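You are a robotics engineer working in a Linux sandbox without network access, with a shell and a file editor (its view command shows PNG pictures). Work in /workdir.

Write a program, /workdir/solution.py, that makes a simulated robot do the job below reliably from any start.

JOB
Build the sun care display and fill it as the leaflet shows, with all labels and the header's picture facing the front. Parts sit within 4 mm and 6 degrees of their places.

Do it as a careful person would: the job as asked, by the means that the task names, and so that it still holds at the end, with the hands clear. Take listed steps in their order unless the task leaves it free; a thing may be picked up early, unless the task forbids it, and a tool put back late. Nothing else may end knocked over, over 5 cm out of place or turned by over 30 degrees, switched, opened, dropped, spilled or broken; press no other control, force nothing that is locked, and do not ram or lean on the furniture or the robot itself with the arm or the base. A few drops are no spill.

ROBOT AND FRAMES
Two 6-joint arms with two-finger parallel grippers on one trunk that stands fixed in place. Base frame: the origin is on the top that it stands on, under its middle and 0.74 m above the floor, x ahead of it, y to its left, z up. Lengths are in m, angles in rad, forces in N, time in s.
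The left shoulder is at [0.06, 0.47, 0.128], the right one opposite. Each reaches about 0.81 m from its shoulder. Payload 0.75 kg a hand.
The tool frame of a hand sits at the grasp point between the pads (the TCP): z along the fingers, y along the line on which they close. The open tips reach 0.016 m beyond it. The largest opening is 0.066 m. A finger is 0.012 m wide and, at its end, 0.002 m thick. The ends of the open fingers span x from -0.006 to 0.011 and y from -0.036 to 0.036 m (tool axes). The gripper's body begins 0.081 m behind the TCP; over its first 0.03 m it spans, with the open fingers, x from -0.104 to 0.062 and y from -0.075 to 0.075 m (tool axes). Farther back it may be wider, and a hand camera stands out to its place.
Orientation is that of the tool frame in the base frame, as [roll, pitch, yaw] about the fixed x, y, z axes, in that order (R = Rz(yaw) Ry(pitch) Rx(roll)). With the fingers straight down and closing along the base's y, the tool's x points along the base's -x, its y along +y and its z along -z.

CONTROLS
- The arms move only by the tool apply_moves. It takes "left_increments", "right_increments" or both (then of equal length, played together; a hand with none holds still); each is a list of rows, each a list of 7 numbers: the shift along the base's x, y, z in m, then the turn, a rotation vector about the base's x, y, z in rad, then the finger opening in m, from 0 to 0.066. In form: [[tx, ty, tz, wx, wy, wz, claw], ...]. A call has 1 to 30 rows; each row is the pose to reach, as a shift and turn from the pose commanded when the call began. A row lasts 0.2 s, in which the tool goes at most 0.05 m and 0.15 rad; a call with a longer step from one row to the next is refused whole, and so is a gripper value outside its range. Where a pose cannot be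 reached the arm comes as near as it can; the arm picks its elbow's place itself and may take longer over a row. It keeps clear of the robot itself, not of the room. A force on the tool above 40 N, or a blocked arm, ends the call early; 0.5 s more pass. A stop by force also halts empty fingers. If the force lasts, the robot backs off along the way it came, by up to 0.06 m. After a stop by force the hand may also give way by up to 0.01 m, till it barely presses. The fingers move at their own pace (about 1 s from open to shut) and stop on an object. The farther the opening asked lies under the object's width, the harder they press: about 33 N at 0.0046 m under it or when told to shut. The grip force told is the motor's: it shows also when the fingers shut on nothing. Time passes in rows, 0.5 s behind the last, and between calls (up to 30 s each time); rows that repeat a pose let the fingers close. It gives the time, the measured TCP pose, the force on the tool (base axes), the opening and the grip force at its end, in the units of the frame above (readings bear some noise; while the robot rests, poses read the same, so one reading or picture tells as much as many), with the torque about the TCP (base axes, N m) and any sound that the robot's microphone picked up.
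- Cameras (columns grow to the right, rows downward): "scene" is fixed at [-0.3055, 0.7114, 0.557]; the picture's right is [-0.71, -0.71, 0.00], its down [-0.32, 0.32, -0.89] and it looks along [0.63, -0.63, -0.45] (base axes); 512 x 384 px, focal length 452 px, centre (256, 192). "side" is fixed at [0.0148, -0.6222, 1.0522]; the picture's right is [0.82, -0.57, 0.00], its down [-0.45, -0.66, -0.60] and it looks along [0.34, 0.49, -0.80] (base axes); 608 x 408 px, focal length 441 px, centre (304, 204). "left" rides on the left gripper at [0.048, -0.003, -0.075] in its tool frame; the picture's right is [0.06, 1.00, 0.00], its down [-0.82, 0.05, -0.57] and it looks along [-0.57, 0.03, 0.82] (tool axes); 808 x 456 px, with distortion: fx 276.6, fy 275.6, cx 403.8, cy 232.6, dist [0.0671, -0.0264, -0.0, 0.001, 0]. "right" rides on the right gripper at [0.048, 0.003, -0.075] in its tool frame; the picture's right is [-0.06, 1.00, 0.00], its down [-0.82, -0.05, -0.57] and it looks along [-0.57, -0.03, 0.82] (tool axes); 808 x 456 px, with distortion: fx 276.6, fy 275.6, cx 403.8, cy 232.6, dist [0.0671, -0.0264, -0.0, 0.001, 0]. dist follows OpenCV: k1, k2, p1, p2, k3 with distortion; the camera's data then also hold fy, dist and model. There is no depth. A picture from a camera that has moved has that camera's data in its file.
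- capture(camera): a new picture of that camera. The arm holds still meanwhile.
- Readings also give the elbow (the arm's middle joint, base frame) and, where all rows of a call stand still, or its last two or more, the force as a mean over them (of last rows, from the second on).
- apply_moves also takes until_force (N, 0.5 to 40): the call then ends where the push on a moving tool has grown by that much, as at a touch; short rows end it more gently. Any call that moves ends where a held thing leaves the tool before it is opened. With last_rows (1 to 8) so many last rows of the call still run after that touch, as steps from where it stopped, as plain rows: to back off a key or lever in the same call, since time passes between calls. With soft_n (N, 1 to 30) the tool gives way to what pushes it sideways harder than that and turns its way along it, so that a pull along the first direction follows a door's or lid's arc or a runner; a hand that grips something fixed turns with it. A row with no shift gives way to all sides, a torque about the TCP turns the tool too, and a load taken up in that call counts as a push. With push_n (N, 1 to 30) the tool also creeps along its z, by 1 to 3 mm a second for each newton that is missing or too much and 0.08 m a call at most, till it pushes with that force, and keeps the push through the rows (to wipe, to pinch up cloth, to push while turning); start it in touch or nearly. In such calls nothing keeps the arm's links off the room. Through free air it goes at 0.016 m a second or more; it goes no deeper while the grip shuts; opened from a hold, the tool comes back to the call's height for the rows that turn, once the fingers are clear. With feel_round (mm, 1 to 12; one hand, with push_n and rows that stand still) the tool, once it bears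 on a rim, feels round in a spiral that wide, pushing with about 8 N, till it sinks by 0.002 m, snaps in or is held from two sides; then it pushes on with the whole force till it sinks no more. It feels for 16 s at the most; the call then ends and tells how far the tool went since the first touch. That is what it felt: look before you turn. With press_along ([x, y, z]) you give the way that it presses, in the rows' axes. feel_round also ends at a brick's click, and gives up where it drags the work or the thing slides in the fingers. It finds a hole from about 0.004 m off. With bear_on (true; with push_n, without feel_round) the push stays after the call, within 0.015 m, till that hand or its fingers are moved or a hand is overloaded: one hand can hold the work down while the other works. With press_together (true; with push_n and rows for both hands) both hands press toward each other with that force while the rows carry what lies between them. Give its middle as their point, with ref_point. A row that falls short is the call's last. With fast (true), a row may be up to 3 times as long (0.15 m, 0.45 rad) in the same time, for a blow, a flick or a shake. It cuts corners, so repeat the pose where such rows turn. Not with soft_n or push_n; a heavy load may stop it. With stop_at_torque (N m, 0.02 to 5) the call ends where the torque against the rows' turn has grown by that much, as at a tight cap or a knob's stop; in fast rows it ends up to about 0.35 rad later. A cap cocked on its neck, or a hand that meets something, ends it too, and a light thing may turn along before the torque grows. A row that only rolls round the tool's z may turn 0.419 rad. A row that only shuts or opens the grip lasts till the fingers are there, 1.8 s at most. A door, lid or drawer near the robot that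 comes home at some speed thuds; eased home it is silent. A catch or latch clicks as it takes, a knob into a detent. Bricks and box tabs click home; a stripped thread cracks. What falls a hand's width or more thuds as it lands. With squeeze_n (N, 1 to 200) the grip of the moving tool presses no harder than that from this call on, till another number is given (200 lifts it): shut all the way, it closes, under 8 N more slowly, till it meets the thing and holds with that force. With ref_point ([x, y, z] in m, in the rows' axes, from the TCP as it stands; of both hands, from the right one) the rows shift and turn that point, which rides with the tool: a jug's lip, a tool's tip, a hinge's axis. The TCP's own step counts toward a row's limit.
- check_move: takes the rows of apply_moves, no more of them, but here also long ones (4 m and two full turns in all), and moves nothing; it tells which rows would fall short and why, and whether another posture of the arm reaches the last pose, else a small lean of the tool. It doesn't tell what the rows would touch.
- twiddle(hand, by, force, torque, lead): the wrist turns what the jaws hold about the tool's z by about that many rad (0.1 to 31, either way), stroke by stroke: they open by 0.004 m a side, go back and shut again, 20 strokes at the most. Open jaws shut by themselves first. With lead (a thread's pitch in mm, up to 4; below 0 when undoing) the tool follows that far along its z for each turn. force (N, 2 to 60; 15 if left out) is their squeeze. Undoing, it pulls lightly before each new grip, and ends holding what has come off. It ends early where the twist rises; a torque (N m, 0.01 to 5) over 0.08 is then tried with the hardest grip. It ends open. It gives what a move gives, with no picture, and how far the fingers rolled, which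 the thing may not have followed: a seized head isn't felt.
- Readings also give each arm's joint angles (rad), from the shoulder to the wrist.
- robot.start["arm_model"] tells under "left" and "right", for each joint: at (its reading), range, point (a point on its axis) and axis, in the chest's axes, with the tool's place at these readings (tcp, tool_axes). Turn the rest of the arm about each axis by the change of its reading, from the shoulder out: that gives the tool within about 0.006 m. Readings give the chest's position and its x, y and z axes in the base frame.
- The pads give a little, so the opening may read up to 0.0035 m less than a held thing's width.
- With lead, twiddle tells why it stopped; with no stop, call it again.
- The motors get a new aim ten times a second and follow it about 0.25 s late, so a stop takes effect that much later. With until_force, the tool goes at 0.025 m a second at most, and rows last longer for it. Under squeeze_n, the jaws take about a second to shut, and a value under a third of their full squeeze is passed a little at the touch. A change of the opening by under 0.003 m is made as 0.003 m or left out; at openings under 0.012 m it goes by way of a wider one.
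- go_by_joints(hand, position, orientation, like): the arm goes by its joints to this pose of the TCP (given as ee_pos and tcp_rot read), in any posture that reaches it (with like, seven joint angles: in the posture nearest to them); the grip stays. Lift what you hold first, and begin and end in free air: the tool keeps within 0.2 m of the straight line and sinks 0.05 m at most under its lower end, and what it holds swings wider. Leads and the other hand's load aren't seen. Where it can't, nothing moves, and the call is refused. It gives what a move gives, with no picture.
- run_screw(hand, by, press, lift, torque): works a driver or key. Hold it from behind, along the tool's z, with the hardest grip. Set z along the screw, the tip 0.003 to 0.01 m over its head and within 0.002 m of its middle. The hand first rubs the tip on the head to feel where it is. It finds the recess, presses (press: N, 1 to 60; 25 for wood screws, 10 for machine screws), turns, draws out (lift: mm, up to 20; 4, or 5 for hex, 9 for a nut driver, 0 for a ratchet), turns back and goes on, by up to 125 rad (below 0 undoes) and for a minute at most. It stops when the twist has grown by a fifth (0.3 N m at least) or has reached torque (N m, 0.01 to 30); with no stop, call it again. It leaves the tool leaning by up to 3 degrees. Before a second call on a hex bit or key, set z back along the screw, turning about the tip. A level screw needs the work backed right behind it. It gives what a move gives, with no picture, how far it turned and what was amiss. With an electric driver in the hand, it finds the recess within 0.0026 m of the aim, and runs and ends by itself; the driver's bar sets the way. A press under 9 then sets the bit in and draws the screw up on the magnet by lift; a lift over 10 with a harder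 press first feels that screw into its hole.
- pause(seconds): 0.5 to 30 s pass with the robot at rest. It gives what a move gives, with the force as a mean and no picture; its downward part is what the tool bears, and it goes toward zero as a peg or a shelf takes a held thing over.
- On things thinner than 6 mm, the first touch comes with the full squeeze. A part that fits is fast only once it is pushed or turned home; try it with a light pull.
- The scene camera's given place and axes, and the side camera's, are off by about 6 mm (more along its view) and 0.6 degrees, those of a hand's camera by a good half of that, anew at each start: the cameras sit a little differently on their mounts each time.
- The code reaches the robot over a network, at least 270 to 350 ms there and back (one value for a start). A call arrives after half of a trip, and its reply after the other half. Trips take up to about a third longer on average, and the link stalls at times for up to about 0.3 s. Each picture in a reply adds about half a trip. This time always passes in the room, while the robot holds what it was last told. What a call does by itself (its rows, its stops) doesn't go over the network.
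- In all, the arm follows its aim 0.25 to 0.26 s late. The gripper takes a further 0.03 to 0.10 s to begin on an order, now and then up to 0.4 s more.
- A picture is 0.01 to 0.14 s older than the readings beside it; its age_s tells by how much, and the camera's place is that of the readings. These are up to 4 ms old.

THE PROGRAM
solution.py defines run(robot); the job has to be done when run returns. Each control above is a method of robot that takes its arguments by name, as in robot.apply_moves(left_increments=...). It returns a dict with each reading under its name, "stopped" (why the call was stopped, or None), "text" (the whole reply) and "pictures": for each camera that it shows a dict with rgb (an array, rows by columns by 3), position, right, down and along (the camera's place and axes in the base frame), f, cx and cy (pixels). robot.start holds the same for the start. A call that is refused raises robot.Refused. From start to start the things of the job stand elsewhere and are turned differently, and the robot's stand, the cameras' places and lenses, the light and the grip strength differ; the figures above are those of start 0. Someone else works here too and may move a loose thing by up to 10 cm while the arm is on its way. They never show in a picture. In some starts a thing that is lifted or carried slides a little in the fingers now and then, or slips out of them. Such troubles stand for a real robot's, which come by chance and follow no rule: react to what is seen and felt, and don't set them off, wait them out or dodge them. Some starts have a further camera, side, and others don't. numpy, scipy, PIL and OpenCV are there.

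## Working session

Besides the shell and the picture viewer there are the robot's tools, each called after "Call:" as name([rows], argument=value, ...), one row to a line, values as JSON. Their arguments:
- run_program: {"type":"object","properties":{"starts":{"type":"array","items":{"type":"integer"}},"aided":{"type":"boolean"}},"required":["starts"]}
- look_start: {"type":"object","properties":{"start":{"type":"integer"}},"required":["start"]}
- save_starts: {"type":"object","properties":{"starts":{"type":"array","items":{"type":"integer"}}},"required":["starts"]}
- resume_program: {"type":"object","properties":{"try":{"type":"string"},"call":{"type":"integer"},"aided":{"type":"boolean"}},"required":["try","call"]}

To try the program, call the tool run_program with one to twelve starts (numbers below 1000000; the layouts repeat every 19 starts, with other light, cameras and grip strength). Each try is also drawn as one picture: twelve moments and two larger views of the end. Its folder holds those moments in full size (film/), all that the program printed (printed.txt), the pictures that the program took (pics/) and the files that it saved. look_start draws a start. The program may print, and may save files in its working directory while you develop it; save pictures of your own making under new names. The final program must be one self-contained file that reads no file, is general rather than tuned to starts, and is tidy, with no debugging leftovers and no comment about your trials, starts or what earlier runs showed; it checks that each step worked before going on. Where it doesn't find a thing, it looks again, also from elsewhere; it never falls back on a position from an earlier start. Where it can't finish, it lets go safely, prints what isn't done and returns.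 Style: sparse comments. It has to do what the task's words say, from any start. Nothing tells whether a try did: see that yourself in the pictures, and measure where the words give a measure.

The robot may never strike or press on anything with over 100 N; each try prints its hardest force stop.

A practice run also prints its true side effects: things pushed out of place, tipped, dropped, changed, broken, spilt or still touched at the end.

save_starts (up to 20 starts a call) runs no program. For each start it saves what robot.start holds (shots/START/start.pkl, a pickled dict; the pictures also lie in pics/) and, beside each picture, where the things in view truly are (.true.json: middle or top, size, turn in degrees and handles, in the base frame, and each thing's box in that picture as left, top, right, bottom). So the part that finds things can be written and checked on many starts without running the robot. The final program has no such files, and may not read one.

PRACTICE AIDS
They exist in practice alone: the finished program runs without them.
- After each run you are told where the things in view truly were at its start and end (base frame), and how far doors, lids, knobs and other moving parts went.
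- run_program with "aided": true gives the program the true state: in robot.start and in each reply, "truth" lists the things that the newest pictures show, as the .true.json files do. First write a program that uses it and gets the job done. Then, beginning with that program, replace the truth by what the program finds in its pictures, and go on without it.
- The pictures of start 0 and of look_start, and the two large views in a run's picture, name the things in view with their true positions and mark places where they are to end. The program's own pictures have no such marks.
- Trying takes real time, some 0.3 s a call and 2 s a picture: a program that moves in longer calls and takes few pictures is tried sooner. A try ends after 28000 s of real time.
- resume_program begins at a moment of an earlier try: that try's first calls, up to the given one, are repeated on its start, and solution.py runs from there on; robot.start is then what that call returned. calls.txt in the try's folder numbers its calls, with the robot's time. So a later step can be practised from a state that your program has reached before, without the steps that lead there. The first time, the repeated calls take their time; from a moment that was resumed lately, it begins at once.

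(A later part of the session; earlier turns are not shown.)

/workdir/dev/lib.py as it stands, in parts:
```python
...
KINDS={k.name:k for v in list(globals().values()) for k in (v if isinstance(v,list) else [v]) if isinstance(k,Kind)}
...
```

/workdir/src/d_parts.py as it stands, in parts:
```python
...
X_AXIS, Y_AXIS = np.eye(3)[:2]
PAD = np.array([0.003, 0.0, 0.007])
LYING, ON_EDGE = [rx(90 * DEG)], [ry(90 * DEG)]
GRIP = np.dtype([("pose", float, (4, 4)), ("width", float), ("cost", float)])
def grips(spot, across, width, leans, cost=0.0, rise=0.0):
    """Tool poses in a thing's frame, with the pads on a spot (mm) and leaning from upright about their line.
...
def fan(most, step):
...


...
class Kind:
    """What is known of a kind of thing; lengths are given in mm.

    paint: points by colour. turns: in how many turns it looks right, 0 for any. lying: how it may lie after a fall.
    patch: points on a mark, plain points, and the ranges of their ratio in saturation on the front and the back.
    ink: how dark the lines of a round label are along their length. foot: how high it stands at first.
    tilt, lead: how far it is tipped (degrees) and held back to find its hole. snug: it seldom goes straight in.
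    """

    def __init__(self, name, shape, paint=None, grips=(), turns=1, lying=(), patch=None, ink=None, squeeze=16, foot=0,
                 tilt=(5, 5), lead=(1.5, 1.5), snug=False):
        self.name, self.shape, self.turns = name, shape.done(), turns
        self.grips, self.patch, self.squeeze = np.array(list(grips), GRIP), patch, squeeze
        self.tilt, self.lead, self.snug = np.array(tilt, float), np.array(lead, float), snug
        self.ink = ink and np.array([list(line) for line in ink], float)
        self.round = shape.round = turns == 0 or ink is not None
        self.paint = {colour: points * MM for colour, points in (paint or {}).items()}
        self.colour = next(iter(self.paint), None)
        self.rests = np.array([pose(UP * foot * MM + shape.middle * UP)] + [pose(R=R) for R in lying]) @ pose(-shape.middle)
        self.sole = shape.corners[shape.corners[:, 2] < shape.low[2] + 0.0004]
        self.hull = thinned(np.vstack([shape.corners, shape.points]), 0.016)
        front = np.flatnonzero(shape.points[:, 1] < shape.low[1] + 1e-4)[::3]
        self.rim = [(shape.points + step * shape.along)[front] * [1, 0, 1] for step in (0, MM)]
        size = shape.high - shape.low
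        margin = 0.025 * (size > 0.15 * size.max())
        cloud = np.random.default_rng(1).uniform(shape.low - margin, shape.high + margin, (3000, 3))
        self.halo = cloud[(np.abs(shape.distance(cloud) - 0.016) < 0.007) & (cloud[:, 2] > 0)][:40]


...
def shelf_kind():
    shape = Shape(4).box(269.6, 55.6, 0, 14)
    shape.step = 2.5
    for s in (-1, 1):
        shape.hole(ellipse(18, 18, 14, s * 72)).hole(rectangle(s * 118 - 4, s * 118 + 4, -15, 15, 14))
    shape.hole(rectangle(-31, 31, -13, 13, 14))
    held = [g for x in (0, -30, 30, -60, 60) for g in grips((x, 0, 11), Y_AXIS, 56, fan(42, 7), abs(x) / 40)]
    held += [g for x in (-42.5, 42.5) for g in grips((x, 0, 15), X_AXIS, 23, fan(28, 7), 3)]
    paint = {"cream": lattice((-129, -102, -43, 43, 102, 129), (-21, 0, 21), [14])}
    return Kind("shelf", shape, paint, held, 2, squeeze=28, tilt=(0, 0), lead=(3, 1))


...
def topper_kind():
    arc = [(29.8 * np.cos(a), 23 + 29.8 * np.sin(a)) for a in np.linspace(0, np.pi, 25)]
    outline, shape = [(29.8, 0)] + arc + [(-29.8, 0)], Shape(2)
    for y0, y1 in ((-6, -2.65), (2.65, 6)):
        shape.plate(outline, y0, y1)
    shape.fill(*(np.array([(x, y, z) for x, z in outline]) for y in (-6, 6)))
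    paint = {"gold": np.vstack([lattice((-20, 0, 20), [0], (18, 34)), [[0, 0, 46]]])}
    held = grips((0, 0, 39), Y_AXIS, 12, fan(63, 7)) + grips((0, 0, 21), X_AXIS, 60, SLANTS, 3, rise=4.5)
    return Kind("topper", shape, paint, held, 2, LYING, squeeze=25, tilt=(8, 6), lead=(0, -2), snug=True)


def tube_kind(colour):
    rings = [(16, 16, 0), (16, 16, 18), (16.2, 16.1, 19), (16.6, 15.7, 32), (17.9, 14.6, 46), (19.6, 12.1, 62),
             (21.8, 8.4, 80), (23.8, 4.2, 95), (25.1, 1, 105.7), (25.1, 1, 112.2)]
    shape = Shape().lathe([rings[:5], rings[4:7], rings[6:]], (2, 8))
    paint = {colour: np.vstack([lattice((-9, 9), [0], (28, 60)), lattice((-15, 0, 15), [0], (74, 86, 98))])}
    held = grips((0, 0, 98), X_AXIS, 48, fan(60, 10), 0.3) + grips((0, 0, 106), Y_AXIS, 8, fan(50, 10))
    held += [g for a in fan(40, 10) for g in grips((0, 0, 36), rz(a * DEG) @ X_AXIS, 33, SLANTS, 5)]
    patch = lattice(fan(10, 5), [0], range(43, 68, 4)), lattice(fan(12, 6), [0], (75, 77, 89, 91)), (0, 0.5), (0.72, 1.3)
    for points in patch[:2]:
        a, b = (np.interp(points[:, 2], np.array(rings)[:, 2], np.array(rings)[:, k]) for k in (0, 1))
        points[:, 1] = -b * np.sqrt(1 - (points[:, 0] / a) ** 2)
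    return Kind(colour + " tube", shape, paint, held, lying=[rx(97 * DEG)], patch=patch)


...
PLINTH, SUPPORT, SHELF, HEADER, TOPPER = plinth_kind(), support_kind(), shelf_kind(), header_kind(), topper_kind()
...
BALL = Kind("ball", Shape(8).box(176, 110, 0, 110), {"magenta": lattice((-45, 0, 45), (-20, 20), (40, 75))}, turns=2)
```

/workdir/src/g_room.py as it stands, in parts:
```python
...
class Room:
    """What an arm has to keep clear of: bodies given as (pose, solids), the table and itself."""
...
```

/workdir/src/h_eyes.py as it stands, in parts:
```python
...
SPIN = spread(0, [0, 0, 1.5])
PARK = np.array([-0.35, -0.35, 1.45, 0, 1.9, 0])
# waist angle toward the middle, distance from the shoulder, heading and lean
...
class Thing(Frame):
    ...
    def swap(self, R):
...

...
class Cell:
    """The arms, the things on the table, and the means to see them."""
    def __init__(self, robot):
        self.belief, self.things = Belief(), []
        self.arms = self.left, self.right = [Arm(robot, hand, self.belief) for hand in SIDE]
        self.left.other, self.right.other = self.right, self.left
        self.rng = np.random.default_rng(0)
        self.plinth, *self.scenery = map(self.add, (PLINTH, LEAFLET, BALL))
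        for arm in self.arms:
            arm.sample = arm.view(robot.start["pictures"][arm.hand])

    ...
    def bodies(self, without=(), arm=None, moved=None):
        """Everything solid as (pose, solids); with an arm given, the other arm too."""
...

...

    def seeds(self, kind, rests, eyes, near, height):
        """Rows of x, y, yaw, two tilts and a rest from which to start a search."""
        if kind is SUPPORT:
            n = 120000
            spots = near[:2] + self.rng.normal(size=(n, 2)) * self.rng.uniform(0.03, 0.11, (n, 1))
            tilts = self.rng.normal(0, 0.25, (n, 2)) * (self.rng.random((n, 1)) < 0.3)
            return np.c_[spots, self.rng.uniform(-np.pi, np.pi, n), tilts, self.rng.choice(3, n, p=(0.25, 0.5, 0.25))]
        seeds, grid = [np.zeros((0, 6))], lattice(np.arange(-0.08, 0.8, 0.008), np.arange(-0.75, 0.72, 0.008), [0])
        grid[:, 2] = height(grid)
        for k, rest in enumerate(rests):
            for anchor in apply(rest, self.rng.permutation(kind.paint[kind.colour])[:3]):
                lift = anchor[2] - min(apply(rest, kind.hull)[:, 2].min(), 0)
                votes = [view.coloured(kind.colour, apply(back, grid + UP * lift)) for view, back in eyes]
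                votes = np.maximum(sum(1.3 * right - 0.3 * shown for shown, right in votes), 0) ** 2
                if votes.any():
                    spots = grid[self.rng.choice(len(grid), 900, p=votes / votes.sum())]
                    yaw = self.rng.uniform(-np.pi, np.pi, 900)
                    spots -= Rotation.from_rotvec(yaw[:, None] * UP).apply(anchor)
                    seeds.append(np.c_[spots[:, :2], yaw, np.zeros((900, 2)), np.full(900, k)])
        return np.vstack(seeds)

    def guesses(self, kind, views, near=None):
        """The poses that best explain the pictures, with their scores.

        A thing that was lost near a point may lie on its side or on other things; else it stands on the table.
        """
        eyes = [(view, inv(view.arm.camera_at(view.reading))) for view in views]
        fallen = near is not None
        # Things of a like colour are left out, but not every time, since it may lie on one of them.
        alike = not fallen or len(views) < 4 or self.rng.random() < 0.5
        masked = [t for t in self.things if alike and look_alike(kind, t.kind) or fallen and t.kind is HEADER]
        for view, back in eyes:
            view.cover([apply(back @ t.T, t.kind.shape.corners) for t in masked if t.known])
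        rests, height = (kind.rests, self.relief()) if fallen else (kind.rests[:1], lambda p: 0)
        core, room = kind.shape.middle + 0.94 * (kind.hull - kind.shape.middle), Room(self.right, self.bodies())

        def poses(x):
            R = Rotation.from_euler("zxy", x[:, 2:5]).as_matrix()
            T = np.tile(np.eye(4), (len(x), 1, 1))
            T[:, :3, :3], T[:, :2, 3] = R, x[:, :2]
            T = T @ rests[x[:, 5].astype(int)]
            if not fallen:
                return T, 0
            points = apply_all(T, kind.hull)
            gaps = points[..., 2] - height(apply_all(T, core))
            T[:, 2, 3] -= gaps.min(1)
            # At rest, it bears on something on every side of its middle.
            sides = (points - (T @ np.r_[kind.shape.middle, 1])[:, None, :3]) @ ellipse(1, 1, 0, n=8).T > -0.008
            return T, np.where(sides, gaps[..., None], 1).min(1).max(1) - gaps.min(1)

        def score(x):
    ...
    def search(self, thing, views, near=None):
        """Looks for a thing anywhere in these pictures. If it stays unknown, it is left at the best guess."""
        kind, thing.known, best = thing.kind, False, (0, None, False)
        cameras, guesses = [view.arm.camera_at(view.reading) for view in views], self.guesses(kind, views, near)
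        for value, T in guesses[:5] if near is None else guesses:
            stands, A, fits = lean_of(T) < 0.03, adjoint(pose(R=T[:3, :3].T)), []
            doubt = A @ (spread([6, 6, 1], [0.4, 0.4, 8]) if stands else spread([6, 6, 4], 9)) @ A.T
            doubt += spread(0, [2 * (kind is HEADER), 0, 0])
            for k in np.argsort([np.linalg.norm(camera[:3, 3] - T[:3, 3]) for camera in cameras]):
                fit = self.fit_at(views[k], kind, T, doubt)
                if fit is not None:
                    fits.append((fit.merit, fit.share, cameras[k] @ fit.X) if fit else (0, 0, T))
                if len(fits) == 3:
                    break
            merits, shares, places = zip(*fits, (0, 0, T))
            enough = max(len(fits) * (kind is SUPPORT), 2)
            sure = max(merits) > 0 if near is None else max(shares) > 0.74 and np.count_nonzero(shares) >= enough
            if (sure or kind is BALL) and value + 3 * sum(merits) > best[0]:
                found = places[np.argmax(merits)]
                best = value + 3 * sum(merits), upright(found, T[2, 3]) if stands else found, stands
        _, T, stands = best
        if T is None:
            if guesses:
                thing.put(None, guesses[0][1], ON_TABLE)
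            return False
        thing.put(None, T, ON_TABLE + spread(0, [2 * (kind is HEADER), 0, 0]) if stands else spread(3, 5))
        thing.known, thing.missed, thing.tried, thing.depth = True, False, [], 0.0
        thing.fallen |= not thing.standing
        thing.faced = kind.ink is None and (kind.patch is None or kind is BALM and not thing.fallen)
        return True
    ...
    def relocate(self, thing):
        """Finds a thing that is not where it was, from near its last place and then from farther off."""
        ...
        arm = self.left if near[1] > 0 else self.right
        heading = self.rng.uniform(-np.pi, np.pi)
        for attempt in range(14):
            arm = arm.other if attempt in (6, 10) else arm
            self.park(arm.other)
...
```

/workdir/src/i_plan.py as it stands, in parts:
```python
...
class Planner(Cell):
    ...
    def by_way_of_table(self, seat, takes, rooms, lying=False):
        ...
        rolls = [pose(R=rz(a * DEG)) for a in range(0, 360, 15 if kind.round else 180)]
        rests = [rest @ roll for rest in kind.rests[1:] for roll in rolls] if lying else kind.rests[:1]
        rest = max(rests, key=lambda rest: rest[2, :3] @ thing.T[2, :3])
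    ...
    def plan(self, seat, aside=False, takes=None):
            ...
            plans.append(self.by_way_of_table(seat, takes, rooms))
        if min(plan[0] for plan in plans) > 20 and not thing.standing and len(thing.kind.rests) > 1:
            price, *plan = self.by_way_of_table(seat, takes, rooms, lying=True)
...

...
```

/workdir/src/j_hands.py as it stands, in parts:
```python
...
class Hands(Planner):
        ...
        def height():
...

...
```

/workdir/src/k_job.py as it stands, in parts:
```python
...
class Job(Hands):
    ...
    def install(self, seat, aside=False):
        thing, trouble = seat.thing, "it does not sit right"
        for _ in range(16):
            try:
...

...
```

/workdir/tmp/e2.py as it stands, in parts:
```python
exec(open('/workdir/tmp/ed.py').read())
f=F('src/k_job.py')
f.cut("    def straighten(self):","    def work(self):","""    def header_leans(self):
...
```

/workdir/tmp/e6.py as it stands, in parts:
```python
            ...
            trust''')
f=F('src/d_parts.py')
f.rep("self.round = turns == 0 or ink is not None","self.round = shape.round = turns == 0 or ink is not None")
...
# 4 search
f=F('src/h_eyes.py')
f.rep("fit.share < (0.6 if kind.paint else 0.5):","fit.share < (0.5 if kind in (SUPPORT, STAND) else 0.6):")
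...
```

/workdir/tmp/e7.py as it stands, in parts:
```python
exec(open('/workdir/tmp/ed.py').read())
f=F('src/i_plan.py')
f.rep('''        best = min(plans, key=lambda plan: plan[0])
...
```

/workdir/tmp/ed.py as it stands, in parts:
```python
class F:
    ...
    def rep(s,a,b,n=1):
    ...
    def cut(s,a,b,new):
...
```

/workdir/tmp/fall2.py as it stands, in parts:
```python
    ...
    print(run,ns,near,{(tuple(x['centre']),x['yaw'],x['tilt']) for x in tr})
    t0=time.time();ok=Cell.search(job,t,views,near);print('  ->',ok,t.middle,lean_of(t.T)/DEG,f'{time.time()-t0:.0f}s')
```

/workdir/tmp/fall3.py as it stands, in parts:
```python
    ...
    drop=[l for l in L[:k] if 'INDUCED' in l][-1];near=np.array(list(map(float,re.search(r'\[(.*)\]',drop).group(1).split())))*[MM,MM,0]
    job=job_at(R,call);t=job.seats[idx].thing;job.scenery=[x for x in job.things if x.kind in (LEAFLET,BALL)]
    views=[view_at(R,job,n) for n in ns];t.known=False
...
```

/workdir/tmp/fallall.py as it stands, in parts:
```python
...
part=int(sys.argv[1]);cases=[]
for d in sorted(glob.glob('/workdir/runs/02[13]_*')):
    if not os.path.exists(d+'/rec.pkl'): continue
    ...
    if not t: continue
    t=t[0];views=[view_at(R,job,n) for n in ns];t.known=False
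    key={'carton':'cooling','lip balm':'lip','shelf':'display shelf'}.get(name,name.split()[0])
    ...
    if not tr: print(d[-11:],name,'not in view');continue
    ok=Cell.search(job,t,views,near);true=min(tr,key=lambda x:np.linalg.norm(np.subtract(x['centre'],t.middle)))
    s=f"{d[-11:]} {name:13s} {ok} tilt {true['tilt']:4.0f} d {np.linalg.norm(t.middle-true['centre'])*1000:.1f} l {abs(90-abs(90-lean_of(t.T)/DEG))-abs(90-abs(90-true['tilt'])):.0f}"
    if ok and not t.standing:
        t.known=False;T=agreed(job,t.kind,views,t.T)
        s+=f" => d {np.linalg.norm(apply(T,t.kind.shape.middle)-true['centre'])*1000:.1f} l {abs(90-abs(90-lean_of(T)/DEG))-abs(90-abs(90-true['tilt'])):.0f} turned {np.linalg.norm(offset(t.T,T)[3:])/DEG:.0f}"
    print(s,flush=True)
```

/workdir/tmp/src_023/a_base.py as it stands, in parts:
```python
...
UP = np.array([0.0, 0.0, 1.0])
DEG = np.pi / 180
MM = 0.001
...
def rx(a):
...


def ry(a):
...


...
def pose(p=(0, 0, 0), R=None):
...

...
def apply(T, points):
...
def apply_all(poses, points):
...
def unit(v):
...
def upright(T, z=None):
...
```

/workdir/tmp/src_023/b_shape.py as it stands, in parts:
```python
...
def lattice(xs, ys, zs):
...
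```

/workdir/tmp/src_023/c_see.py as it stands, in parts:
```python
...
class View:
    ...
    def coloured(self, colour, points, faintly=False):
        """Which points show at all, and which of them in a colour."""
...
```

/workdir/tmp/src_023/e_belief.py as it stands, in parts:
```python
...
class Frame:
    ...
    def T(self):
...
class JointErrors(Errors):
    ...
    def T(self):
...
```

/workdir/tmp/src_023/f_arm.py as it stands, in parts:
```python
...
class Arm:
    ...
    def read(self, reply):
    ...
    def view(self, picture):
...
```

View /workdir/tmp/a.png

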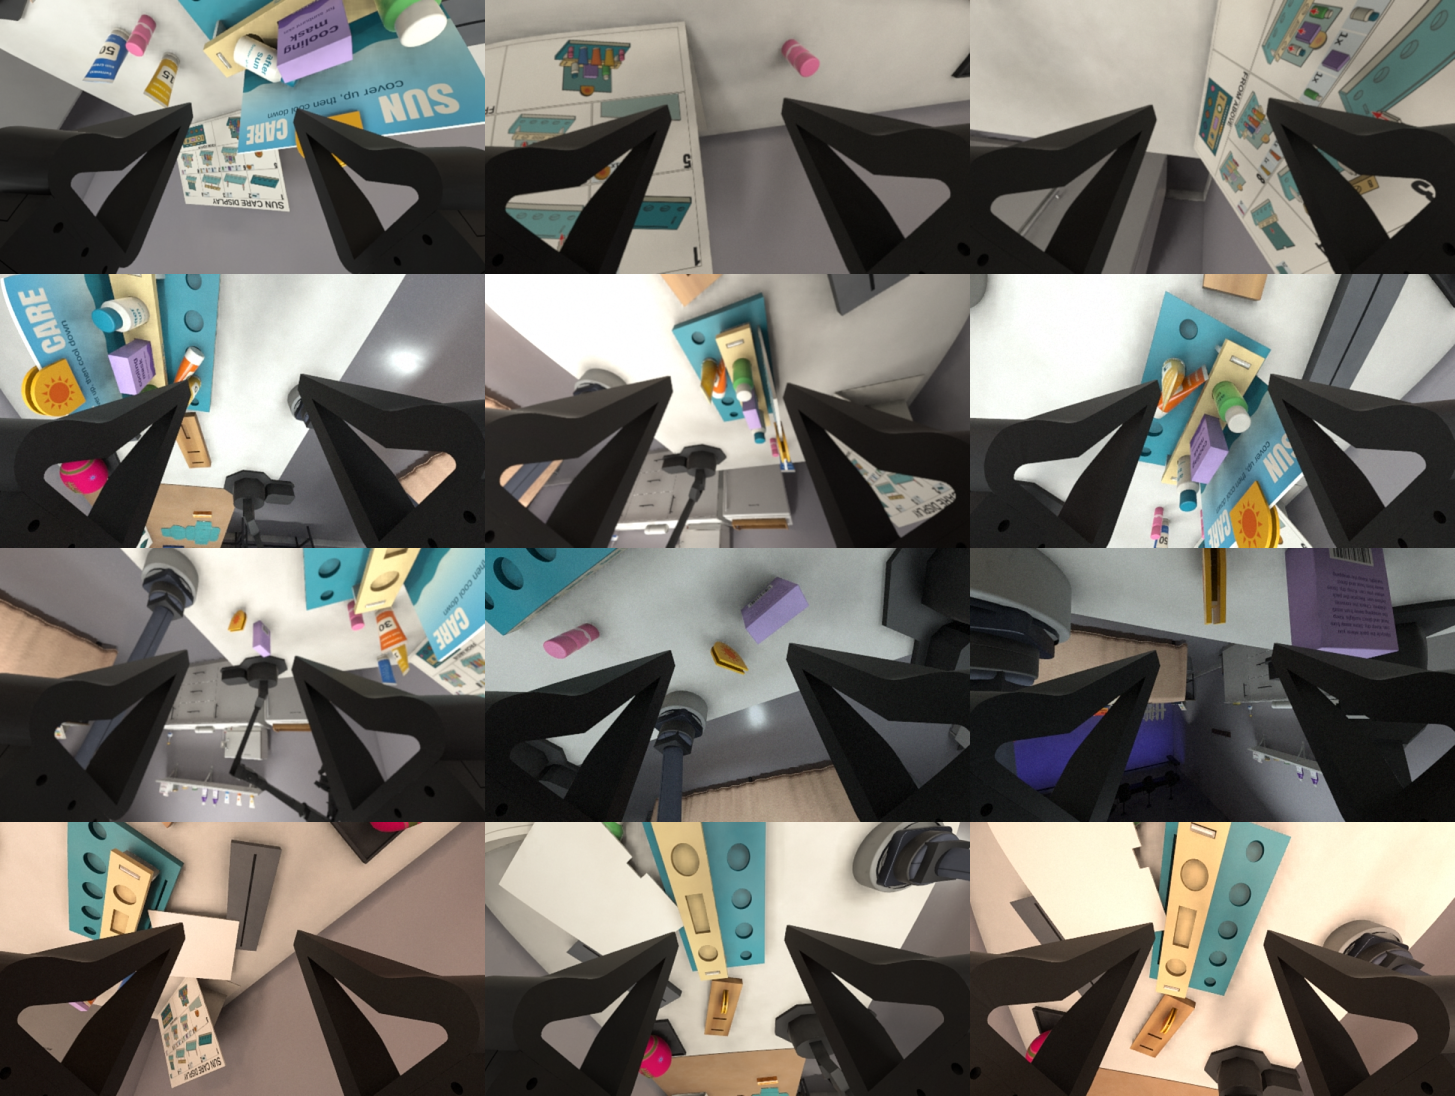

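```bash
cd /workdir && grep -n "PUT_DOWN\|TROUBLE\|plan " runs/024_start53/log.txt | tail -24 | cut -c1-150; tail -75 runs/024_start53/log.txt | grep -v "END\| go \|PARK" | tail -32 | cut -c1-170; grep -h "left the tool" -B6 runs/024_start48/log.txt | grep -v INDUCED | grep "TEXT\|INSERT\|PUT" | cut -c1-150
```

```text
737: 360 1145.7  plan 1.9 L w12 spot[0 0 39] z[-0.67 0.00 -0.74] 
743: 363 1158.4   TROUBLE the topper is not where it was pick/grasp/confirm
907: 427 1411.2  TROUBLE there is no grip for the topper plan
915: 431 1429.5   TROUBLE the topper is not where it was drag
993: 461 1539.0  TROUBLE there is no grip for the topper plan
1076: 502 1686.1  plan 1.9 L w12 spot[0 0 39] z[-0.83 0.00 -0.56] 
1087: 510 1708.2   TROUBLE the topper is not between the fingers pick/grasp
1353: 617 2137.1   TROUBLE the topper cannot be made out inspect
1407: 637 2214.8  TROUBLE there is no grip for the topper plan
1415: 641 2231.9   TROUBLE the topper is not where it was drag
1849: 811 2904.6   TROUBLE the topper cannot be made out inspect
2054: 898 3230.4   TROUBLE the topper cannot be made out inspect
2323: 998 3625.7  TROUBLE there is no grip for the topper plan
2691:1156 4536.5   TROUBLE the topper cannot be made out inspect
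2700:1159 4564.4  plan 2.3 L w12 spot[0 0 39] z[-0.75 0.00 -0.66] 
2710:1166 4580.4   TROUBLE the topper is not between the fingers pick/grasp
2830:1218 4790.0  plan 2.0 L w12 spot[0 0 39] z[0.67 0.00 -0.74] 
2971:1291 4969.7   TROUBLE the header is not where it was insert
2976:1294 4975.8   plan 3.5 L w11 spot[1 -1 25] z[0.76 -0.06 -0.65] STAGE [130 -120]
2977:1294 4975.8   PUT_DOWN L 
3395:1487 5999.8   TROUBLE the topper cannot be made out inspect
3402:1489 6011.4  plan 1.5 R w12 spot[0 0 39] z[0.75 0.00 -0.66] 
3409:1493 6020.9   TROUBLE the topper is not where it was pick/grasp/confirm
3410:1493 6020.9  TROUBLE the topper is not in its place: the topper is not where it was install
1476 5955.4    #621L carton True n155 s0.94 u0.4 d[0.5 -0.9 0.7 -0.0 -0.1 -0.3] err[4.3 0.8 0.0] -0.1d lean 0.1/0 
1476 5955.4    #621L lip balm None  err[2.7 1.3 0.2] 0.0d lean 0.2/0 
1476 5955.4    #621L lip balm True n68 s1.00 u0.5 d[-0.2 -0.2 -0.7 -0.0 0.0 0.0] err[3.9 2.3 0.2] 0.0d lean 0.0/0 
1476 5955.4    search topper False [95 -143 29] 
1478 5966.4    #622L carton True n153 s0.93 u0.3 d[0.5 -0.5 -0.0 -0.1 -0.0 0.1] err[4.3 0.2 0.1] -0.0d lean 0.1/0 
1478 5966.4    #622L lip balm None  err[2.7 1.0 0.2] 0.0d lean 0.2/0 
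1478 5966.4    search topper True [83 -147 30] err[-1.3 -3.0 4.4] -0.9d lean 1.5/154
1481 5986.6   #623R topper False n109 s0.46 u2.7 d[2.2 -1.2 -1.1 -3.4 5.0 9.7] err[-1.3 -3.0 4.4] -0.9d lean 1.5/154 
1481 5986.6   RELOCATE topper
1483 5991.5    #624R carton True n123 s0.94 u0.3 d[-0.6 0.2 -0.0 0.1 0.0 0.0] err[4.2 0.5 0.1] 0.0d lean 0.1/0 
1483 5991.5    #624R lip balm None  err[2.7 1.1 0.2] 0.0d lean 0.2/0 
1485 5995.8    #625R carton True n118 s0.91 u0.2 d[-0.4 0.2 -0.1 0.1 0.0 -0.1] err[4.1 0.6 0.1] -0.1d lean 0.1/0 
1485 5995.8    #625R lip balm True n93 s0.99 u0.2 d[0.1 -0.4 -0.3 0.0 0.0 0.0] err[2.6 0.8 0.2] 0.0d lean 0.2/0 
1487 5999.8    #626R carton True n149 s0.97 u0.2 d[-0.2 0.6 -0.2 0.0 -0.0 -0.0] err[4.3 0.9 0.1] -0.1d lean 0.1/0 
1487 5999.8    #626R lip balm True n30 s0.94 u0.0 d[-0.0 0.2 0.1 0.0 0.0 -0.0] err[2.7 1.1 0.2] 0.0d lean 0.2/0 
1487 5999.8    search topper True [80 -147 26] err[-3.6 -2.8 0.3] 1.6d lean 0.0/154
1487 5999.8   TROUBLE the topper cannot be made out inspect
1487 5999.8  INSPECT topper
1489 6011.4   #627R topper True n177 s0.66 u0.6 d[-2.8 0.6 -0.0 -0.0 0.0 3.3] err[-0.9 -2.2 0.3] 4.9d lean 0.0/154 
1489 6011.4   #627R carton True n128 s0.98 u0.4 d[0.1 -0.4 0.2 0.1 0.0 0.0] err[4.0 0.6 0.1] -0.0d lean 0.1/0 
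1489 6011.4   #627R lip balm True n90 s0.99 u0.1 d[0.2 -0.4 -0.0 -0.0 -0.0 0.0] err[2.6 0.7 0.2] 0.0d lean 0.2/0 
1489 6011.4  plan 1.5 R w12 spot[0 0 39] z[0.75 0.00 -0.66] 
1489 6011.4  PICK R topper 
1491 6017.4   #628R topper True n66 s0.65 u1.5 d[-2.5 1.1 0.2 -0.0 0.0 -2.9] err[1.5 -1.7 0.3] 2.1d lean 0.0/154 
1492 6020.9   line R miss[0.3 -0.5 0.5]  F[-0 -1 -1]
1493 6020.9   #629R topper False n56 s0.59 u2.8 d[-2.0 -1.8 0.2 0.0 -0.0 -4.0] err[1.5 -1.7 0.3] 2.1d lean 0.0/154 
1493 6020.9   TROUBLE the topper is not where it was pick/grasp/confirm
1493 6020.9  TROUBLE the topper is not in its place: the topper is not where it was install
1493 6020.9 LEAVE 
1494 6023.1  jaw R 38.0 -> 37.9 0.2N 
1495 6026.6  line R miss[-1.2 -0.3 -1.3]  F[3 4 1]
1496 6028.0  jaw R 66.0 -> 65.9 0.1N 
  49  153.1  INSERT L support 
  51  159.1   TEXT apply_moves heard: thud
 302  798.3  INSERT L green bottle 
 527 1428.6   TEXT apply_moves stopped in row 9 (right hand): the held thing left the tool; the commanded pose is now the measured one
 681 1807.8  INSERT R lip balm 
```

```bash
cd /workdir && cat > tmp/e1.py <<'EOF'
exec(open('/workdir/tmp/ed.py').read())
f=F('src/d_parts.py')
f.rep('''    paint: points by colour. turns: in how many turns it looks right, 0 for any. lying: how it may lie after a fall.
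''','''    paint: points by colour. turns: in how many turns it looks right, 0 for any.
    lying: how else it can be set down. stray: how else it may come to rest after a fall.
''')
f.rep('''turns=1, lying=(), patch=None, ink=None, squeeze=16, foot=0,
                 tilt=(5, 5),''','''turns=1, lying=(), stray=(), patch=None, ink=None,
                 squeeze=16, foot=0, tilt=(5, 5),''')
f.rep('''        self.rests = np.array([pose(UP * foot * MM + shape.middle * UP)] + [pose(R=R) for R in lying]) @ pose(-shape.middle)
''','''        self.rests = np.array([pose(UP * foot * MM)] + [pose(R=R) @ pose(-shape.middle) for R in (*lying, *stray)])
        self.lying = self.rests[1:1 + len(lying)]
''')
f.rep('''    held += [g for x in (-42.5, 42.5) for g in grips((x, 0, 15), X_AXIS, 23, fan(28, 7), 3)]
''','''    held += [g for x in (-42.5, 42.5) for g in grips((x, 0, 15), X_AXIS, 23, fan(28, 7), 3)]
    held += [g for x in (0, -30, 30) for g in grips((x, 0, 3), Y_AXIS, 56, 180 + fan(42, 7), abs(x) / 40)]
''')
f.rep('''Kind("shelf", shape, paint, held, 2, squeeze=28,''','''Kind("shelf", shape, paint, held, 2, ON_EDGE, LYING + [rx(np.pi)], squeeze=28,''')
f.rep('''    return Kind("topper", shape, paint, held, 2, LYING, squeeze''','''    rolled = [ry(a * DEG) for a in (40, 80, 120, 150, 180)]
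    return Kind("topper", shape, paint, held, 2, LYING, rolled, squeeze''')
f.rep('''lying=[rx(97 * DEG)], patch=patch)''','''lying=[rx(97 * DEG)], stray=[ry(85 * DEG)], patch=patch)''')
f=F('src/i_plan.py')
f.rep('''for rest in kind.rests[1:] for roll''','''for rest in kind.lying for roll''')
f.rep('''and len(thing.kind.rests) > 1:''','''and len(thing.kind.lying):''')
f=F('src/h_eyes.py')
f.rep('''            if (sure or kind is BALL) and value + 3 * sum(merits) > best[0]:
                found = places[np.argmax(merits)]
                best = value + 3 * sum(merits), upright(found, T[2, 3]) if stands else found, stands
''','''            # The shelf's plain underside fits its top as well.
            value += 3 * sum(merits) * (0.8 if kind is SHELF and T[2, 2] < 0.5 else 1)
            if (sure or kind is BALL) and value > best[0]:
                found = places[np.argmax(merits)]
                best = value, upright(found, T[2, 3]) if stands else found, stands
''')
f.rep('''        self.rng = np.random.default_rng(0)
        self.plinth,''','''        self.rng, self.patience = np.random.default_rng(0), PATIENCE
        self.plinth,''')
f.rep('''PARK = np''','''PATIENCE = 60  # looks for lost things in one step of the job
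PARK = np''')
f.rep('''        for attempt in range(14):
            arm = arm.other''','''        for attempt in range(min(14, self.patience)):
            self.patience -= 1
            arm = arm.other''')
f=F('src/k_job.py')
f.rep('''        thing, trouble = seat.thing, "it does not sit right"
''','''        thing, trouble, self.patience = seat.thing, "it does not sit right", PATIENCE
''')
EOF
python3 tmp/e1.py; python3 - <<'EOF'
exec(open('/workdir/dev/lib.py').read())
for k in KINDS.values(): print(k.name,k.shape.middle*1000,k.rests[0][:3,3]*1000)
EOF
sed -i 's/job=job_at(R,call);t=/job=job_at(R,call);job.patience=60;t=/' tmp/fall3.py; TOP=3 python3 tmp/fall3.py 024_start52:2:shelf 024_start53:4:topper 021_start8:4:topper 024_start55:2:shelf | cut -c1-200
```

```text
plinth [ 0.  0. 14.] [0. 0. 0.]
support [ 0.  0. 35.] [0. 0. 0.]
shelf [0. 0. 7.] [0. 0. 0.]
header [  0.    0.  102.5] [0. 0. 6.]
topper [ 0.    0.   26.27] [0. 0. 0.]
carton [ 0.   0.  41.1] [0. 0. 0.]
lip balm [ 0.    0.   35.15] [0. 0. 0.]
leaflet [  0.   95.  132.1] [0. 0. 0.]
yellow tube [ 0.   0.  56.1] [0. 0. 0.]
orange tube [ 0.   0.  56.1] [0. 0. 0.]
blue tube [ 0.   0.  56.1] [0. 0. 0.]
green bottle [ 0.    0.   44.15] [0. 0. 0.]
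white bottle [ 0.    0.   44.15] [0. 0. 0.]
part holder [ 0.  0. 11.] [0. 0. 0.]
board holder [ 0.  0. 11.] [0. 0. 0.]
ball [ 0.  0. 55.] [0. 0. 0.]
024_start52 [51, 52, 53] [ 0.18 -0.24  0.  ] [0.152, -0.258, 0.007] -17.0 180
   1.22 [ 139.26 -260.03    7.  ] d13 up[ 0.  0. -1.] ['1.00/116', '0.99/226', '1.00/218']
   1.21 [ 139.19 -259.65    7.  ] d13 up[ 0.  0. -1.] ['1.00/116', '0.99/226', '1.00/218']
   1.17 [ 142.3  -261.36    7.  ] d10 up[0. 0. 1.] [False, '0.65/286', '0.67/278']
  -> True [ 144.85 -259.87    6.28] d7 [-0.  0. -1.]
024_start53 [88, 89, 90] [0.49 0.1  0.  ] [0.493, 0.158, 0.026] 93.0 154
   1.13 [495.16 168.11  27.96] d11 up[-0.07 -0.04  1.  ] ['0.99/127', False, '0.80/63']
   1.13 [495.9  167.95  24.7 ] d10 up[-0.5   0.   -0.87] ['0.95/121', '0.98/212', '0.91/82']
   1.11 [496.   162.    26.27] d5 up[-0.  0. -1.] ['0.76/108', '0.96/209', '0.97/72']
  -> True [493.67 160.17  25.38] d2 [-0.45  0.01 -0.89]
021_start8 [79, 80, 81] [0.3  0.04 0.  ] [0.315, -0.119, 0.05] 101.0 35
   1.32 [ 313.34 -117.24   49.67] d2 up[-0.48 -0.16 -0.86] [False, False, False]
   1.32 [ 313.95 -116.88   52.9 ] d4 up[0.01 0.04 1.  ] ['0.72/165', False, False]
   1.29 [ 317.92 -120.64   52.59] d4 up[-0.93 -0.21 -0.29] [False, False, False]
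  -> False [ 313.34 -117.24   49.67] d2 [-0.48 -0.16 -0.86]
024_start55 [51, 52, 53] [0.36 0.09 0.  ] [0.358, 0.076, 0.09] 83.0 0
   1.07 [363.85  75.02  82.53] d10 up[0.05 0.01 1.  ] ['0.94/406', '1.00/316', '0.99/398']
   1.02 [360.13  68.69  88.91] d8 up[ 0.  0. -1.] ['0.91/137', '0.99/170', '0.99/199']
   1.01 [360.17  69.09  88.91] d7 up[ 0.  0. -1.] ['0.89/134', '0.99/170', '0.99/199']
  -> True [356.16  76.2   89.48] d2 [-0.   -0.01  1.  ]
```

View /workdir/tmp/a.png

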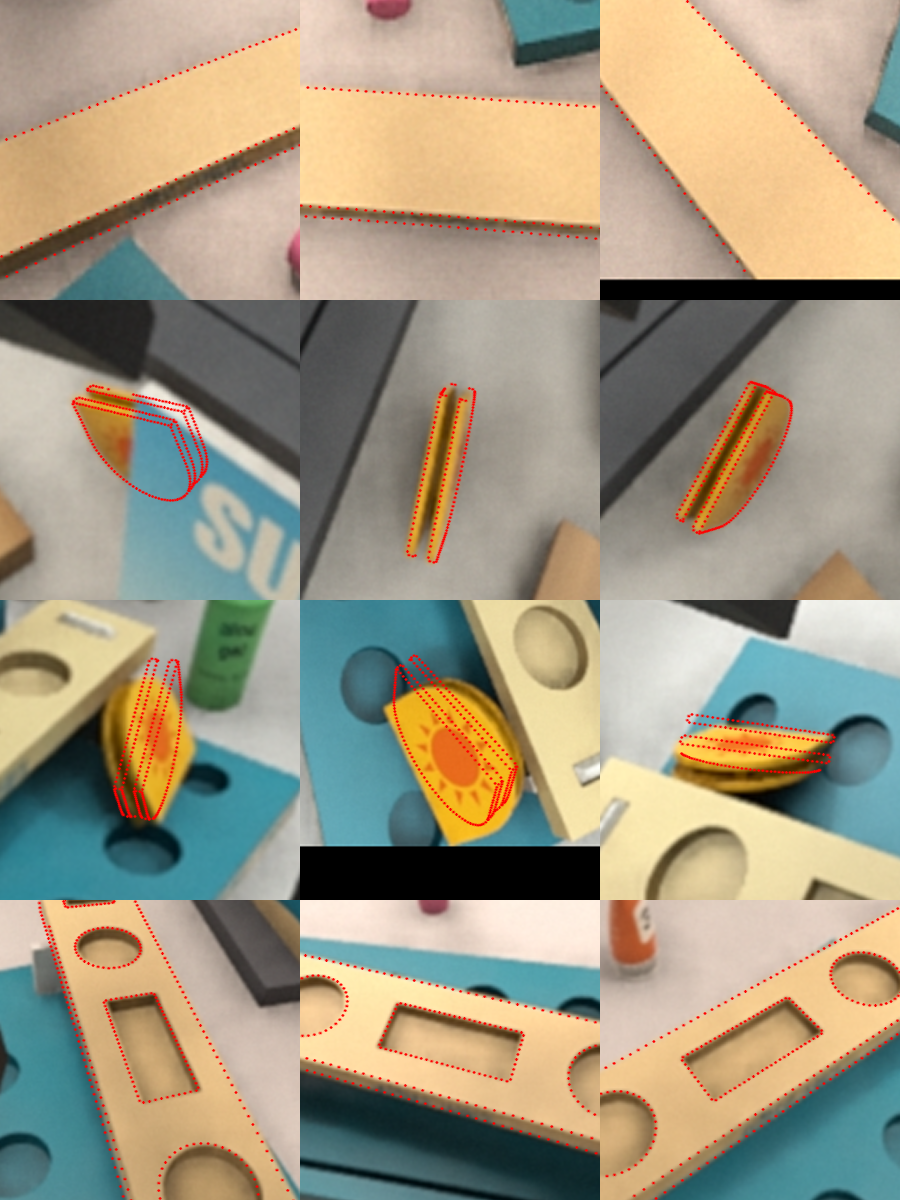

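```bash
cd /workdir && cat > tmp/e1.py <<'EOF'
exec(open('/workdir/tmp/ed.py').read())
f=F('src/d_parts.py')
f.rep('''LYING, ON_EDGE = [rx(90 * DEG)], [ry(90 * DEG)]''','''LYING, ON_EDGE, PROPPED = [rx(90 * DEG)], [ry(90 * DEG)], [rx(-28 * DEG), rx(55 * DEG)]''')
f.rep('''for R in (*lying, *stray)])''','''for R in (*lying, *stray, *PROPPED)])''')
f=F('src/h_eyes.py')
f.rep('''        core, room = kind.shape.middle + 0.94 * (kind.hull - kind.shape.middle), Room(self.right, self.bodies())
''','''        core, rind = (kind.hull + grow * unit(kind.hull - kind.shape.middle) for grow in (-0.004, 0.007))
        room = Room(self.right, self.bodies())
''')
f.rep('''            gaps = points[..., 2] - height(apply_all(T, core))
            T[:, 2, 3] -= gaps.min(1)
''','''            drop = (points[..., 2] - height(apply_all(T, core))).min(1)
            gaps = points[..., 2] - drop[:, None] - np.maximum(*(height(apply_all(T, layer)) for layer in (core, rind)))
''')
f.rep('''            return T, np.where(sides, gaps[..., None], 1).min(1).max(1) - gaps.min(1)
''','''            T[:, 2, 3] -= drop
            return T, np.where(sides, gaps[..., None], 1).min(1).max(1)
''')
EOF
python3 tmp/e1.py; python3 - <<'EOF'
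s=open('/workdir/tmp/fallall.py').read()
s=s.replace("02[13]_*","02[134]_*").replace("if ok and not t.standing:","if 0:").replace("    ok=Cell.search(job,t,views,near);","    t0=time.time();ok=Cell.search(job,t,views,near);").replace("    print(s,flush=True)","    print(s,f'{time.time()-t0:.0f}s',flush=True)")
s=s.replace("    t=t[0];views","    if name=='support' and '024' not in d: continue\n    t=t[0];views")
open('/workdir/tmp/fallall.py','w').write(s)
EOF
python3 tmp/fallall.py 0 > tmp/o1.txt 2>&1 & python3 tmp/fallall.py 1 > tmp/o2.txt 2>&1; wait; cat tmp/o1.txt tmp/o2.txt | wc -l;  sort -k2 tmp/o1.txt tmp/o2.txt | awk '{for(i=1;i<=NF;i++) if($i=="d") d=$(i+1); if ($0 ~ /False/ || d>7.5 || $0 !~ /True/) print}' | cut -c1-150; cat tmp/o1.txt tmp/o2.txt | awk '{print $2,$NF}' | sort | awk '{a[$1]=a[$1]" "$2} END{for(k in a) print k,a[k]}'
```

```text
64
021_start17 blue tube     False tilt   96 d 40.6 l -1 7s
024_start51 header        False tilt   89 d 200.0 l -89 0s
023_start36 orange tube   False tilt   90 d 17.4 l -5 4s
023_start36 shelf         True tilt   19 d 46.5 l 0 15s
024_start54 support       True tilt   90 d 224.5 l -9 17s
021_start15 topper        False tilt   90 d 72.9 l -50 10s
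024_start44 white bottle  False tilt   60 d 262.9 l -60 0s
024_start47 white bottle  True tilt   90 d 9.2 l -6 14s
023_start32 yellow tube   False tilt   96 d 23.9 l 3 3s
orange  10s 13s 19s 4s 7s 8s 9s
shelf  13s 14s 14s 14s 15s 16s 20s
lip  11s 12s 12s 13s 8s 9s
yellow  10s 10s 12s 14s 3s
white  0s 11s 12s 14s 15s 17s 17s
support  15s 15s 16s 17s 17s 20s
carton  10s 10s 11s 14s 15s 16s 17s
topper  10s 11s 14s 16s 16s 16s 18s
header  0s
green  10s 11s 12s 12s 15s 15s 8s
blue  10s 13s 7s 9s
```

```bash
cd /workdir && TOP=12 python3 tmp/fall3.py 023_start36:2:shelf 024_start54:0:support | cut -c1-150; grep "search support" runs/024_start54/log.txt | cut -c1-130
```

```text
023_start36 [55, 56, 57] [ 0.28 -0.16  0.  ] [0.264, -0.179, 0.051] -38.0 19
   0.52 [ 276.39 -165.3     7.  ] d48 up[ 0.  0. -1.] ['0.69/125', False, False]
   0.52 [ 258.63 -180.84   63.55] d14 up[0.29 0.7  0.65] [False, False, False]
   0.51 [ 233.04 -159.78   43.31] d37 up[-0.23 -0.18 -0.96] ['0.91/159', '0.83/166', '0.79/194']
   0.49 [ 240.18 -154.66   43.27] d35 up[-0.23 -0.19  0.95] [False, False, False]
   0.44 [ 284.83 -171.82    7.  ] d49 up[0. 0. 1.] [False, False, False]
   0.44 [ 241.41 -149.17   31.64] d42 up[-0.08 -0.54  0.84] [False, False, False]
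   0.44 [ 290.99 -176.44   16.44] d44 up[-0.01 -0.33  0.95] [False, False, False]
   0.42 [ 208.49 -137.14   15.19] d78 up[-0.02 -0.22  0.98] [False, False, False]
   0.35 [ 276.41 -326.48   89.2 ] d153 up[ 0.  0. -1.] ['0.68/48', False, False]
   0.33 [ 277.68 -328.36   89.2 ] d155 up[0. 0. 1.] [False, False, False]
   0.31 [ 311.25 -188.45    7.  ] d65 up[0. 0. 1.] [False, False, False]
   0.30 [ 283.83 -335.98   59.08] d158 up[-0.3  -0.44 -0.84] ['0.68/45', False, False]
  -> True [ 230.21 -150.02   37.54] d47 [-0.33  0.   -0.95]
024_start54 [22, 23, 24] [ 0.39 -0.17  0.  ] [0.642, -0.161, 0.003] -81.0 90
   0.78 [518.04 -19.79  24.9 ] d189 up[0. 1. 0.] [False, False, False]
   0.67 [514.75 -12.59  24.9 ] d197 up[0. 1. 0.] [False, False, '0.50/64']
   0.62 [535.99  25.38  27.32] d216 up[ 0.04  1.   -0.05] [None, False, False]
   0.61 [533.76  19.23  24.9 ] d211 up[0. 1. 0.] [None, False, '0.51/94']
   0.59 [553.76  68.99  24.9 ] d247 up[0. 1. 0.] [None, False, False]
   0.48 [497.46 -39.43  57.16] d196 up[ 0.37 -0.02  0.93] [False, False, False]
   0.47 [547.83  81.89  39.78] d263 up[-0.53  0.53  0.66] [None, False, '0.51/96']
   0.46 [548.13  89.07  36.23] d269 up[-0.75  0.32  0.58] [None, False, False]
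   0.44 [498.63 -43.13  57.4 ] d193 up[ 0.34 -0.06  0.94] [False, '0.85/60', False]
   0.40 [530.74  44.04  57.  ] d239 up[0. 0. 1.] [None, False, False]
   0.39 [446.94 -44.25  12.72] d228 up[-0.29  0.95 -0.09] [False, False, False]
   0.38 [ 556.42 -300.74   29.76] d166 up[-0.98  0.16 -0.09] [None, '0.83/44', '0.53/86']
  -> True [509.14  19.23  19.73] d225 [-0.97  0.17 -0.16]
  66  205.5    search support True [533 97 31] err[-109.2 257.8 27.5] 80.8d lean 89.7/90
  76  254.2    search support True [642 -159 1] err[0.0 1.6 -2.2] 0.3d lean 90.1/90
```

View /workdir/tmp/a.png

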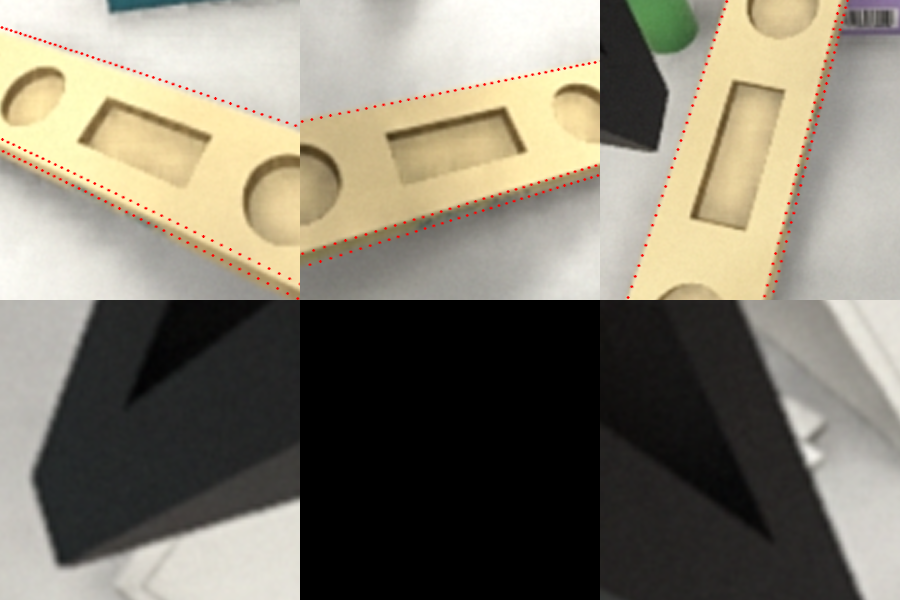

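```bash
cd /workdir && cat > tmp/e1.py <<'EOF'
exec(open('/workdir/tmp/ed.py').read())
f=F('src/d_parts.py')
f.rep('''ON_EDGE, LYING + [rx(np.pi)], squeeze''','''ON_EDGE, LYING, squeeze''')
f=F('src/h_eyes.py')
f.cut('''    def seeds(self''','''    def guesses(self''','''    def seeds(self, kind, rests, eyes, near, height):
        """Rows of x, y, yaw, two tilts and a rest from which to start a search."""
        def tilts(n):
            return self.rng.normal(0, 0.25, (n, 2)) * (self.rng.random((n, 1)) < 0.4) * (near is not None)

        if kind is SUPPORT:
            n = 120000
            spots = near[:2] + self.rng.normal(size=(n, 2)) * self.rng.uniform(0.03, 0.11, (n, 1))
            return np.c_[spots, self.rng.uniform(-np.pi, np.pi, n), tilts(n), self.rng.choice([0, 1, 1, 2], n)]
        seeds, grid = [np.zeros((0, 6))], lattice(np.arange(-0.08, 0.8, 0.008), np.arange(-0.75, 0.72, 0.008), [0])
        grid[:, 2] = height(grid)
        for k, rest in enumerate(rests):
            n = 4000 if kind is SHELF and near is not None and k == 0 else 900
            for anchor in apply(rest, self.rng.permutation(kind.paint[kind.colour])[:3]):
                lift = anchor[2] - min(apply(rest, kind.hull)[:, 2].min(), 0)
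                votes = [view.coloured(kind.colour, apply(back, grid + UP * lift)) for view, back in eyes]
                votes = np.maximum(sum(1.3 * right - 0.3 * shown for shown, right in votes), 0) ** 2
                if votes.any():
                    spots, yaw = grid[self.rng.choice(len(grid), n, p=votes / votes.sum())], self.rng.uniform(-np.pi, np.pi, n)
                    spots -= Rotation.from_rotvec(yaw[:, None] * UP).apply(anchor)
                    seeds.append(np.c_[spots[:, :2], yaw, tilts(n), np.full(n, k)])
        return np.vstack(seeds)

''')
f.rep('''        for value, T in guesses[:5] if near is None else guesses:
''','''        if kind is SHELF and near is not None:
            guesses += [(value, T @ thing.swap(rx(np.pi))) for value, T in guesses[:8]]
        for value, T in guesses[:5] if near is None else guesses:
''')
f.rep('''            sure = max(merits) > 0 if near is None else max(shares) > 0.74 and np.count_nonzero(shares) >= enough
            # The shelf's plain underside fits its top as well.
            value += 3 * sum(merits) * (0.8 if kind is SHELF and T[2, 2] < 0.5 else 1)
''','''            sure = max(merits) > 0 if near is None else max(shares) > 0.74 and np.count_nonzero(shares) >= enough
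            value += 3 * sum(merits)
            if kind is SHELF and T[2, 2] < 0.5:
                # Its plain underside fits its top as well.
                sure, value = sure and sorted(shares)[-2] > 0.93, 0.8 * value
''')
EOF
python3 tmp/e1.py; for i in 1 2; do sed -i "s/job.patience=60;[^t]*t=/job.patience=60;job.rng=np.random.default_rng();t=/" tmp/fall3.py; TOP=2 python3 tmp/fall3.py 023_start36:2:shelf 024_start52:2:shelf 024_start46:2:shelf 024_start47:2:shelf 024_start50:2:shelf 024_start55:2:shelf > tmp/o$i.txt 2>&1 & done; wait; cat tmp/o1.txt | cut -c1-130; grep -e "->" tmp/o2.txt
```

```text
023_start36 [55, 56, 57] [ 0.28 -0.16  0.  ] [0.264, -0.179, 0.051] -38.0 19
   0.65 [ 283.37 -172.92    7.  ] d48 up[0. 0. 1.] [False, False, False]
   0.46 [ 241.67 -154.28   39.94] d35 up[-0.18 -0.31  0.93] [False, False, False]
  -> False [ 283.37 -172.92    7.  ] d48 [0. 0. 1.]
024_start52 [51, 52, 53] [ 0.18 -0.24  0.  ] [0.152, -0.258, 0.007] -17.0 180
   1.22 [ 140.51 -260.33    7.  ] d12 up[0. 0. 1.] [False, '0.65/286', '0.67/278']
   1.10 [ 147.6  -261.06    9.51] d6 up[ 0.   -0.08  1.  ] [False, '0.65/286', '0.67/278']
  -> True [ 144.88 -259.9     6.26] d7 [-0.  0. -1.]
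024_start46 [50, 51, 52] [ 0.29 -0.14  0.  ] [0.265, -0.15, 0.033] 147.0 0
   1.44 [ 271.17 -152.86   33.76] d7 up[-0.01  0.02  1.  ] ['0.94/388', '0.91/332', '0.99/391']
   1.40 [ 271.31 -149.9    34.4 ] d6 up[ 0.03 -0.05  1.  ] ['0.95/389', '0.99/362', '0.99/373']
  -> True [ 267.49 -149.99   33.63] d3 [ 0. -0.  1.]
024_start47 [52, 53, 54] [ 0.26 -0.32  0.  ] [0.263, -0.334, 0.021] -103.0 6
   0.81 [ 260.14 -327.39   27.03] d9 up[ 0.12 -0.17  0.98] ['1.00/316', '1.00/443', '0.99/426']
   0.79 [ 253.11 -365.3     7.  ] d36 up[0. 0. 1.] [False, False, False]
  -> True [ 260.27 -335.37   20.82] d3 [0.11 0.02 0.99]
Traceback (most recent call last):
  File "/workdir/tmp/fall3.py", line 11, in <module>
    drop=[l for l in L[:k] if 'INDUCED' in l][-1];near=np.array(list(map(float,re.search(r'\[(.*)\]',drop).group(1).split())))*[MM
         ~~~~~~~~~~~~~~~~~~~~~~~~~~~~~~~~~~~~^^^^
IndexError: list index out of range
  -> False [ 284.4  -170.73    7.  ] d49 [0. 0. 1.]
  -> True [ 144.9  -259.88    6.29] d7 [ 0. -0. -1.]
  -> True [ 267.48 -150.     33.61] d3 [0. 0. 1.]
  -> True [ 260.21 -335.38   20.74] d3 [0.11 0.02 0.99]
```

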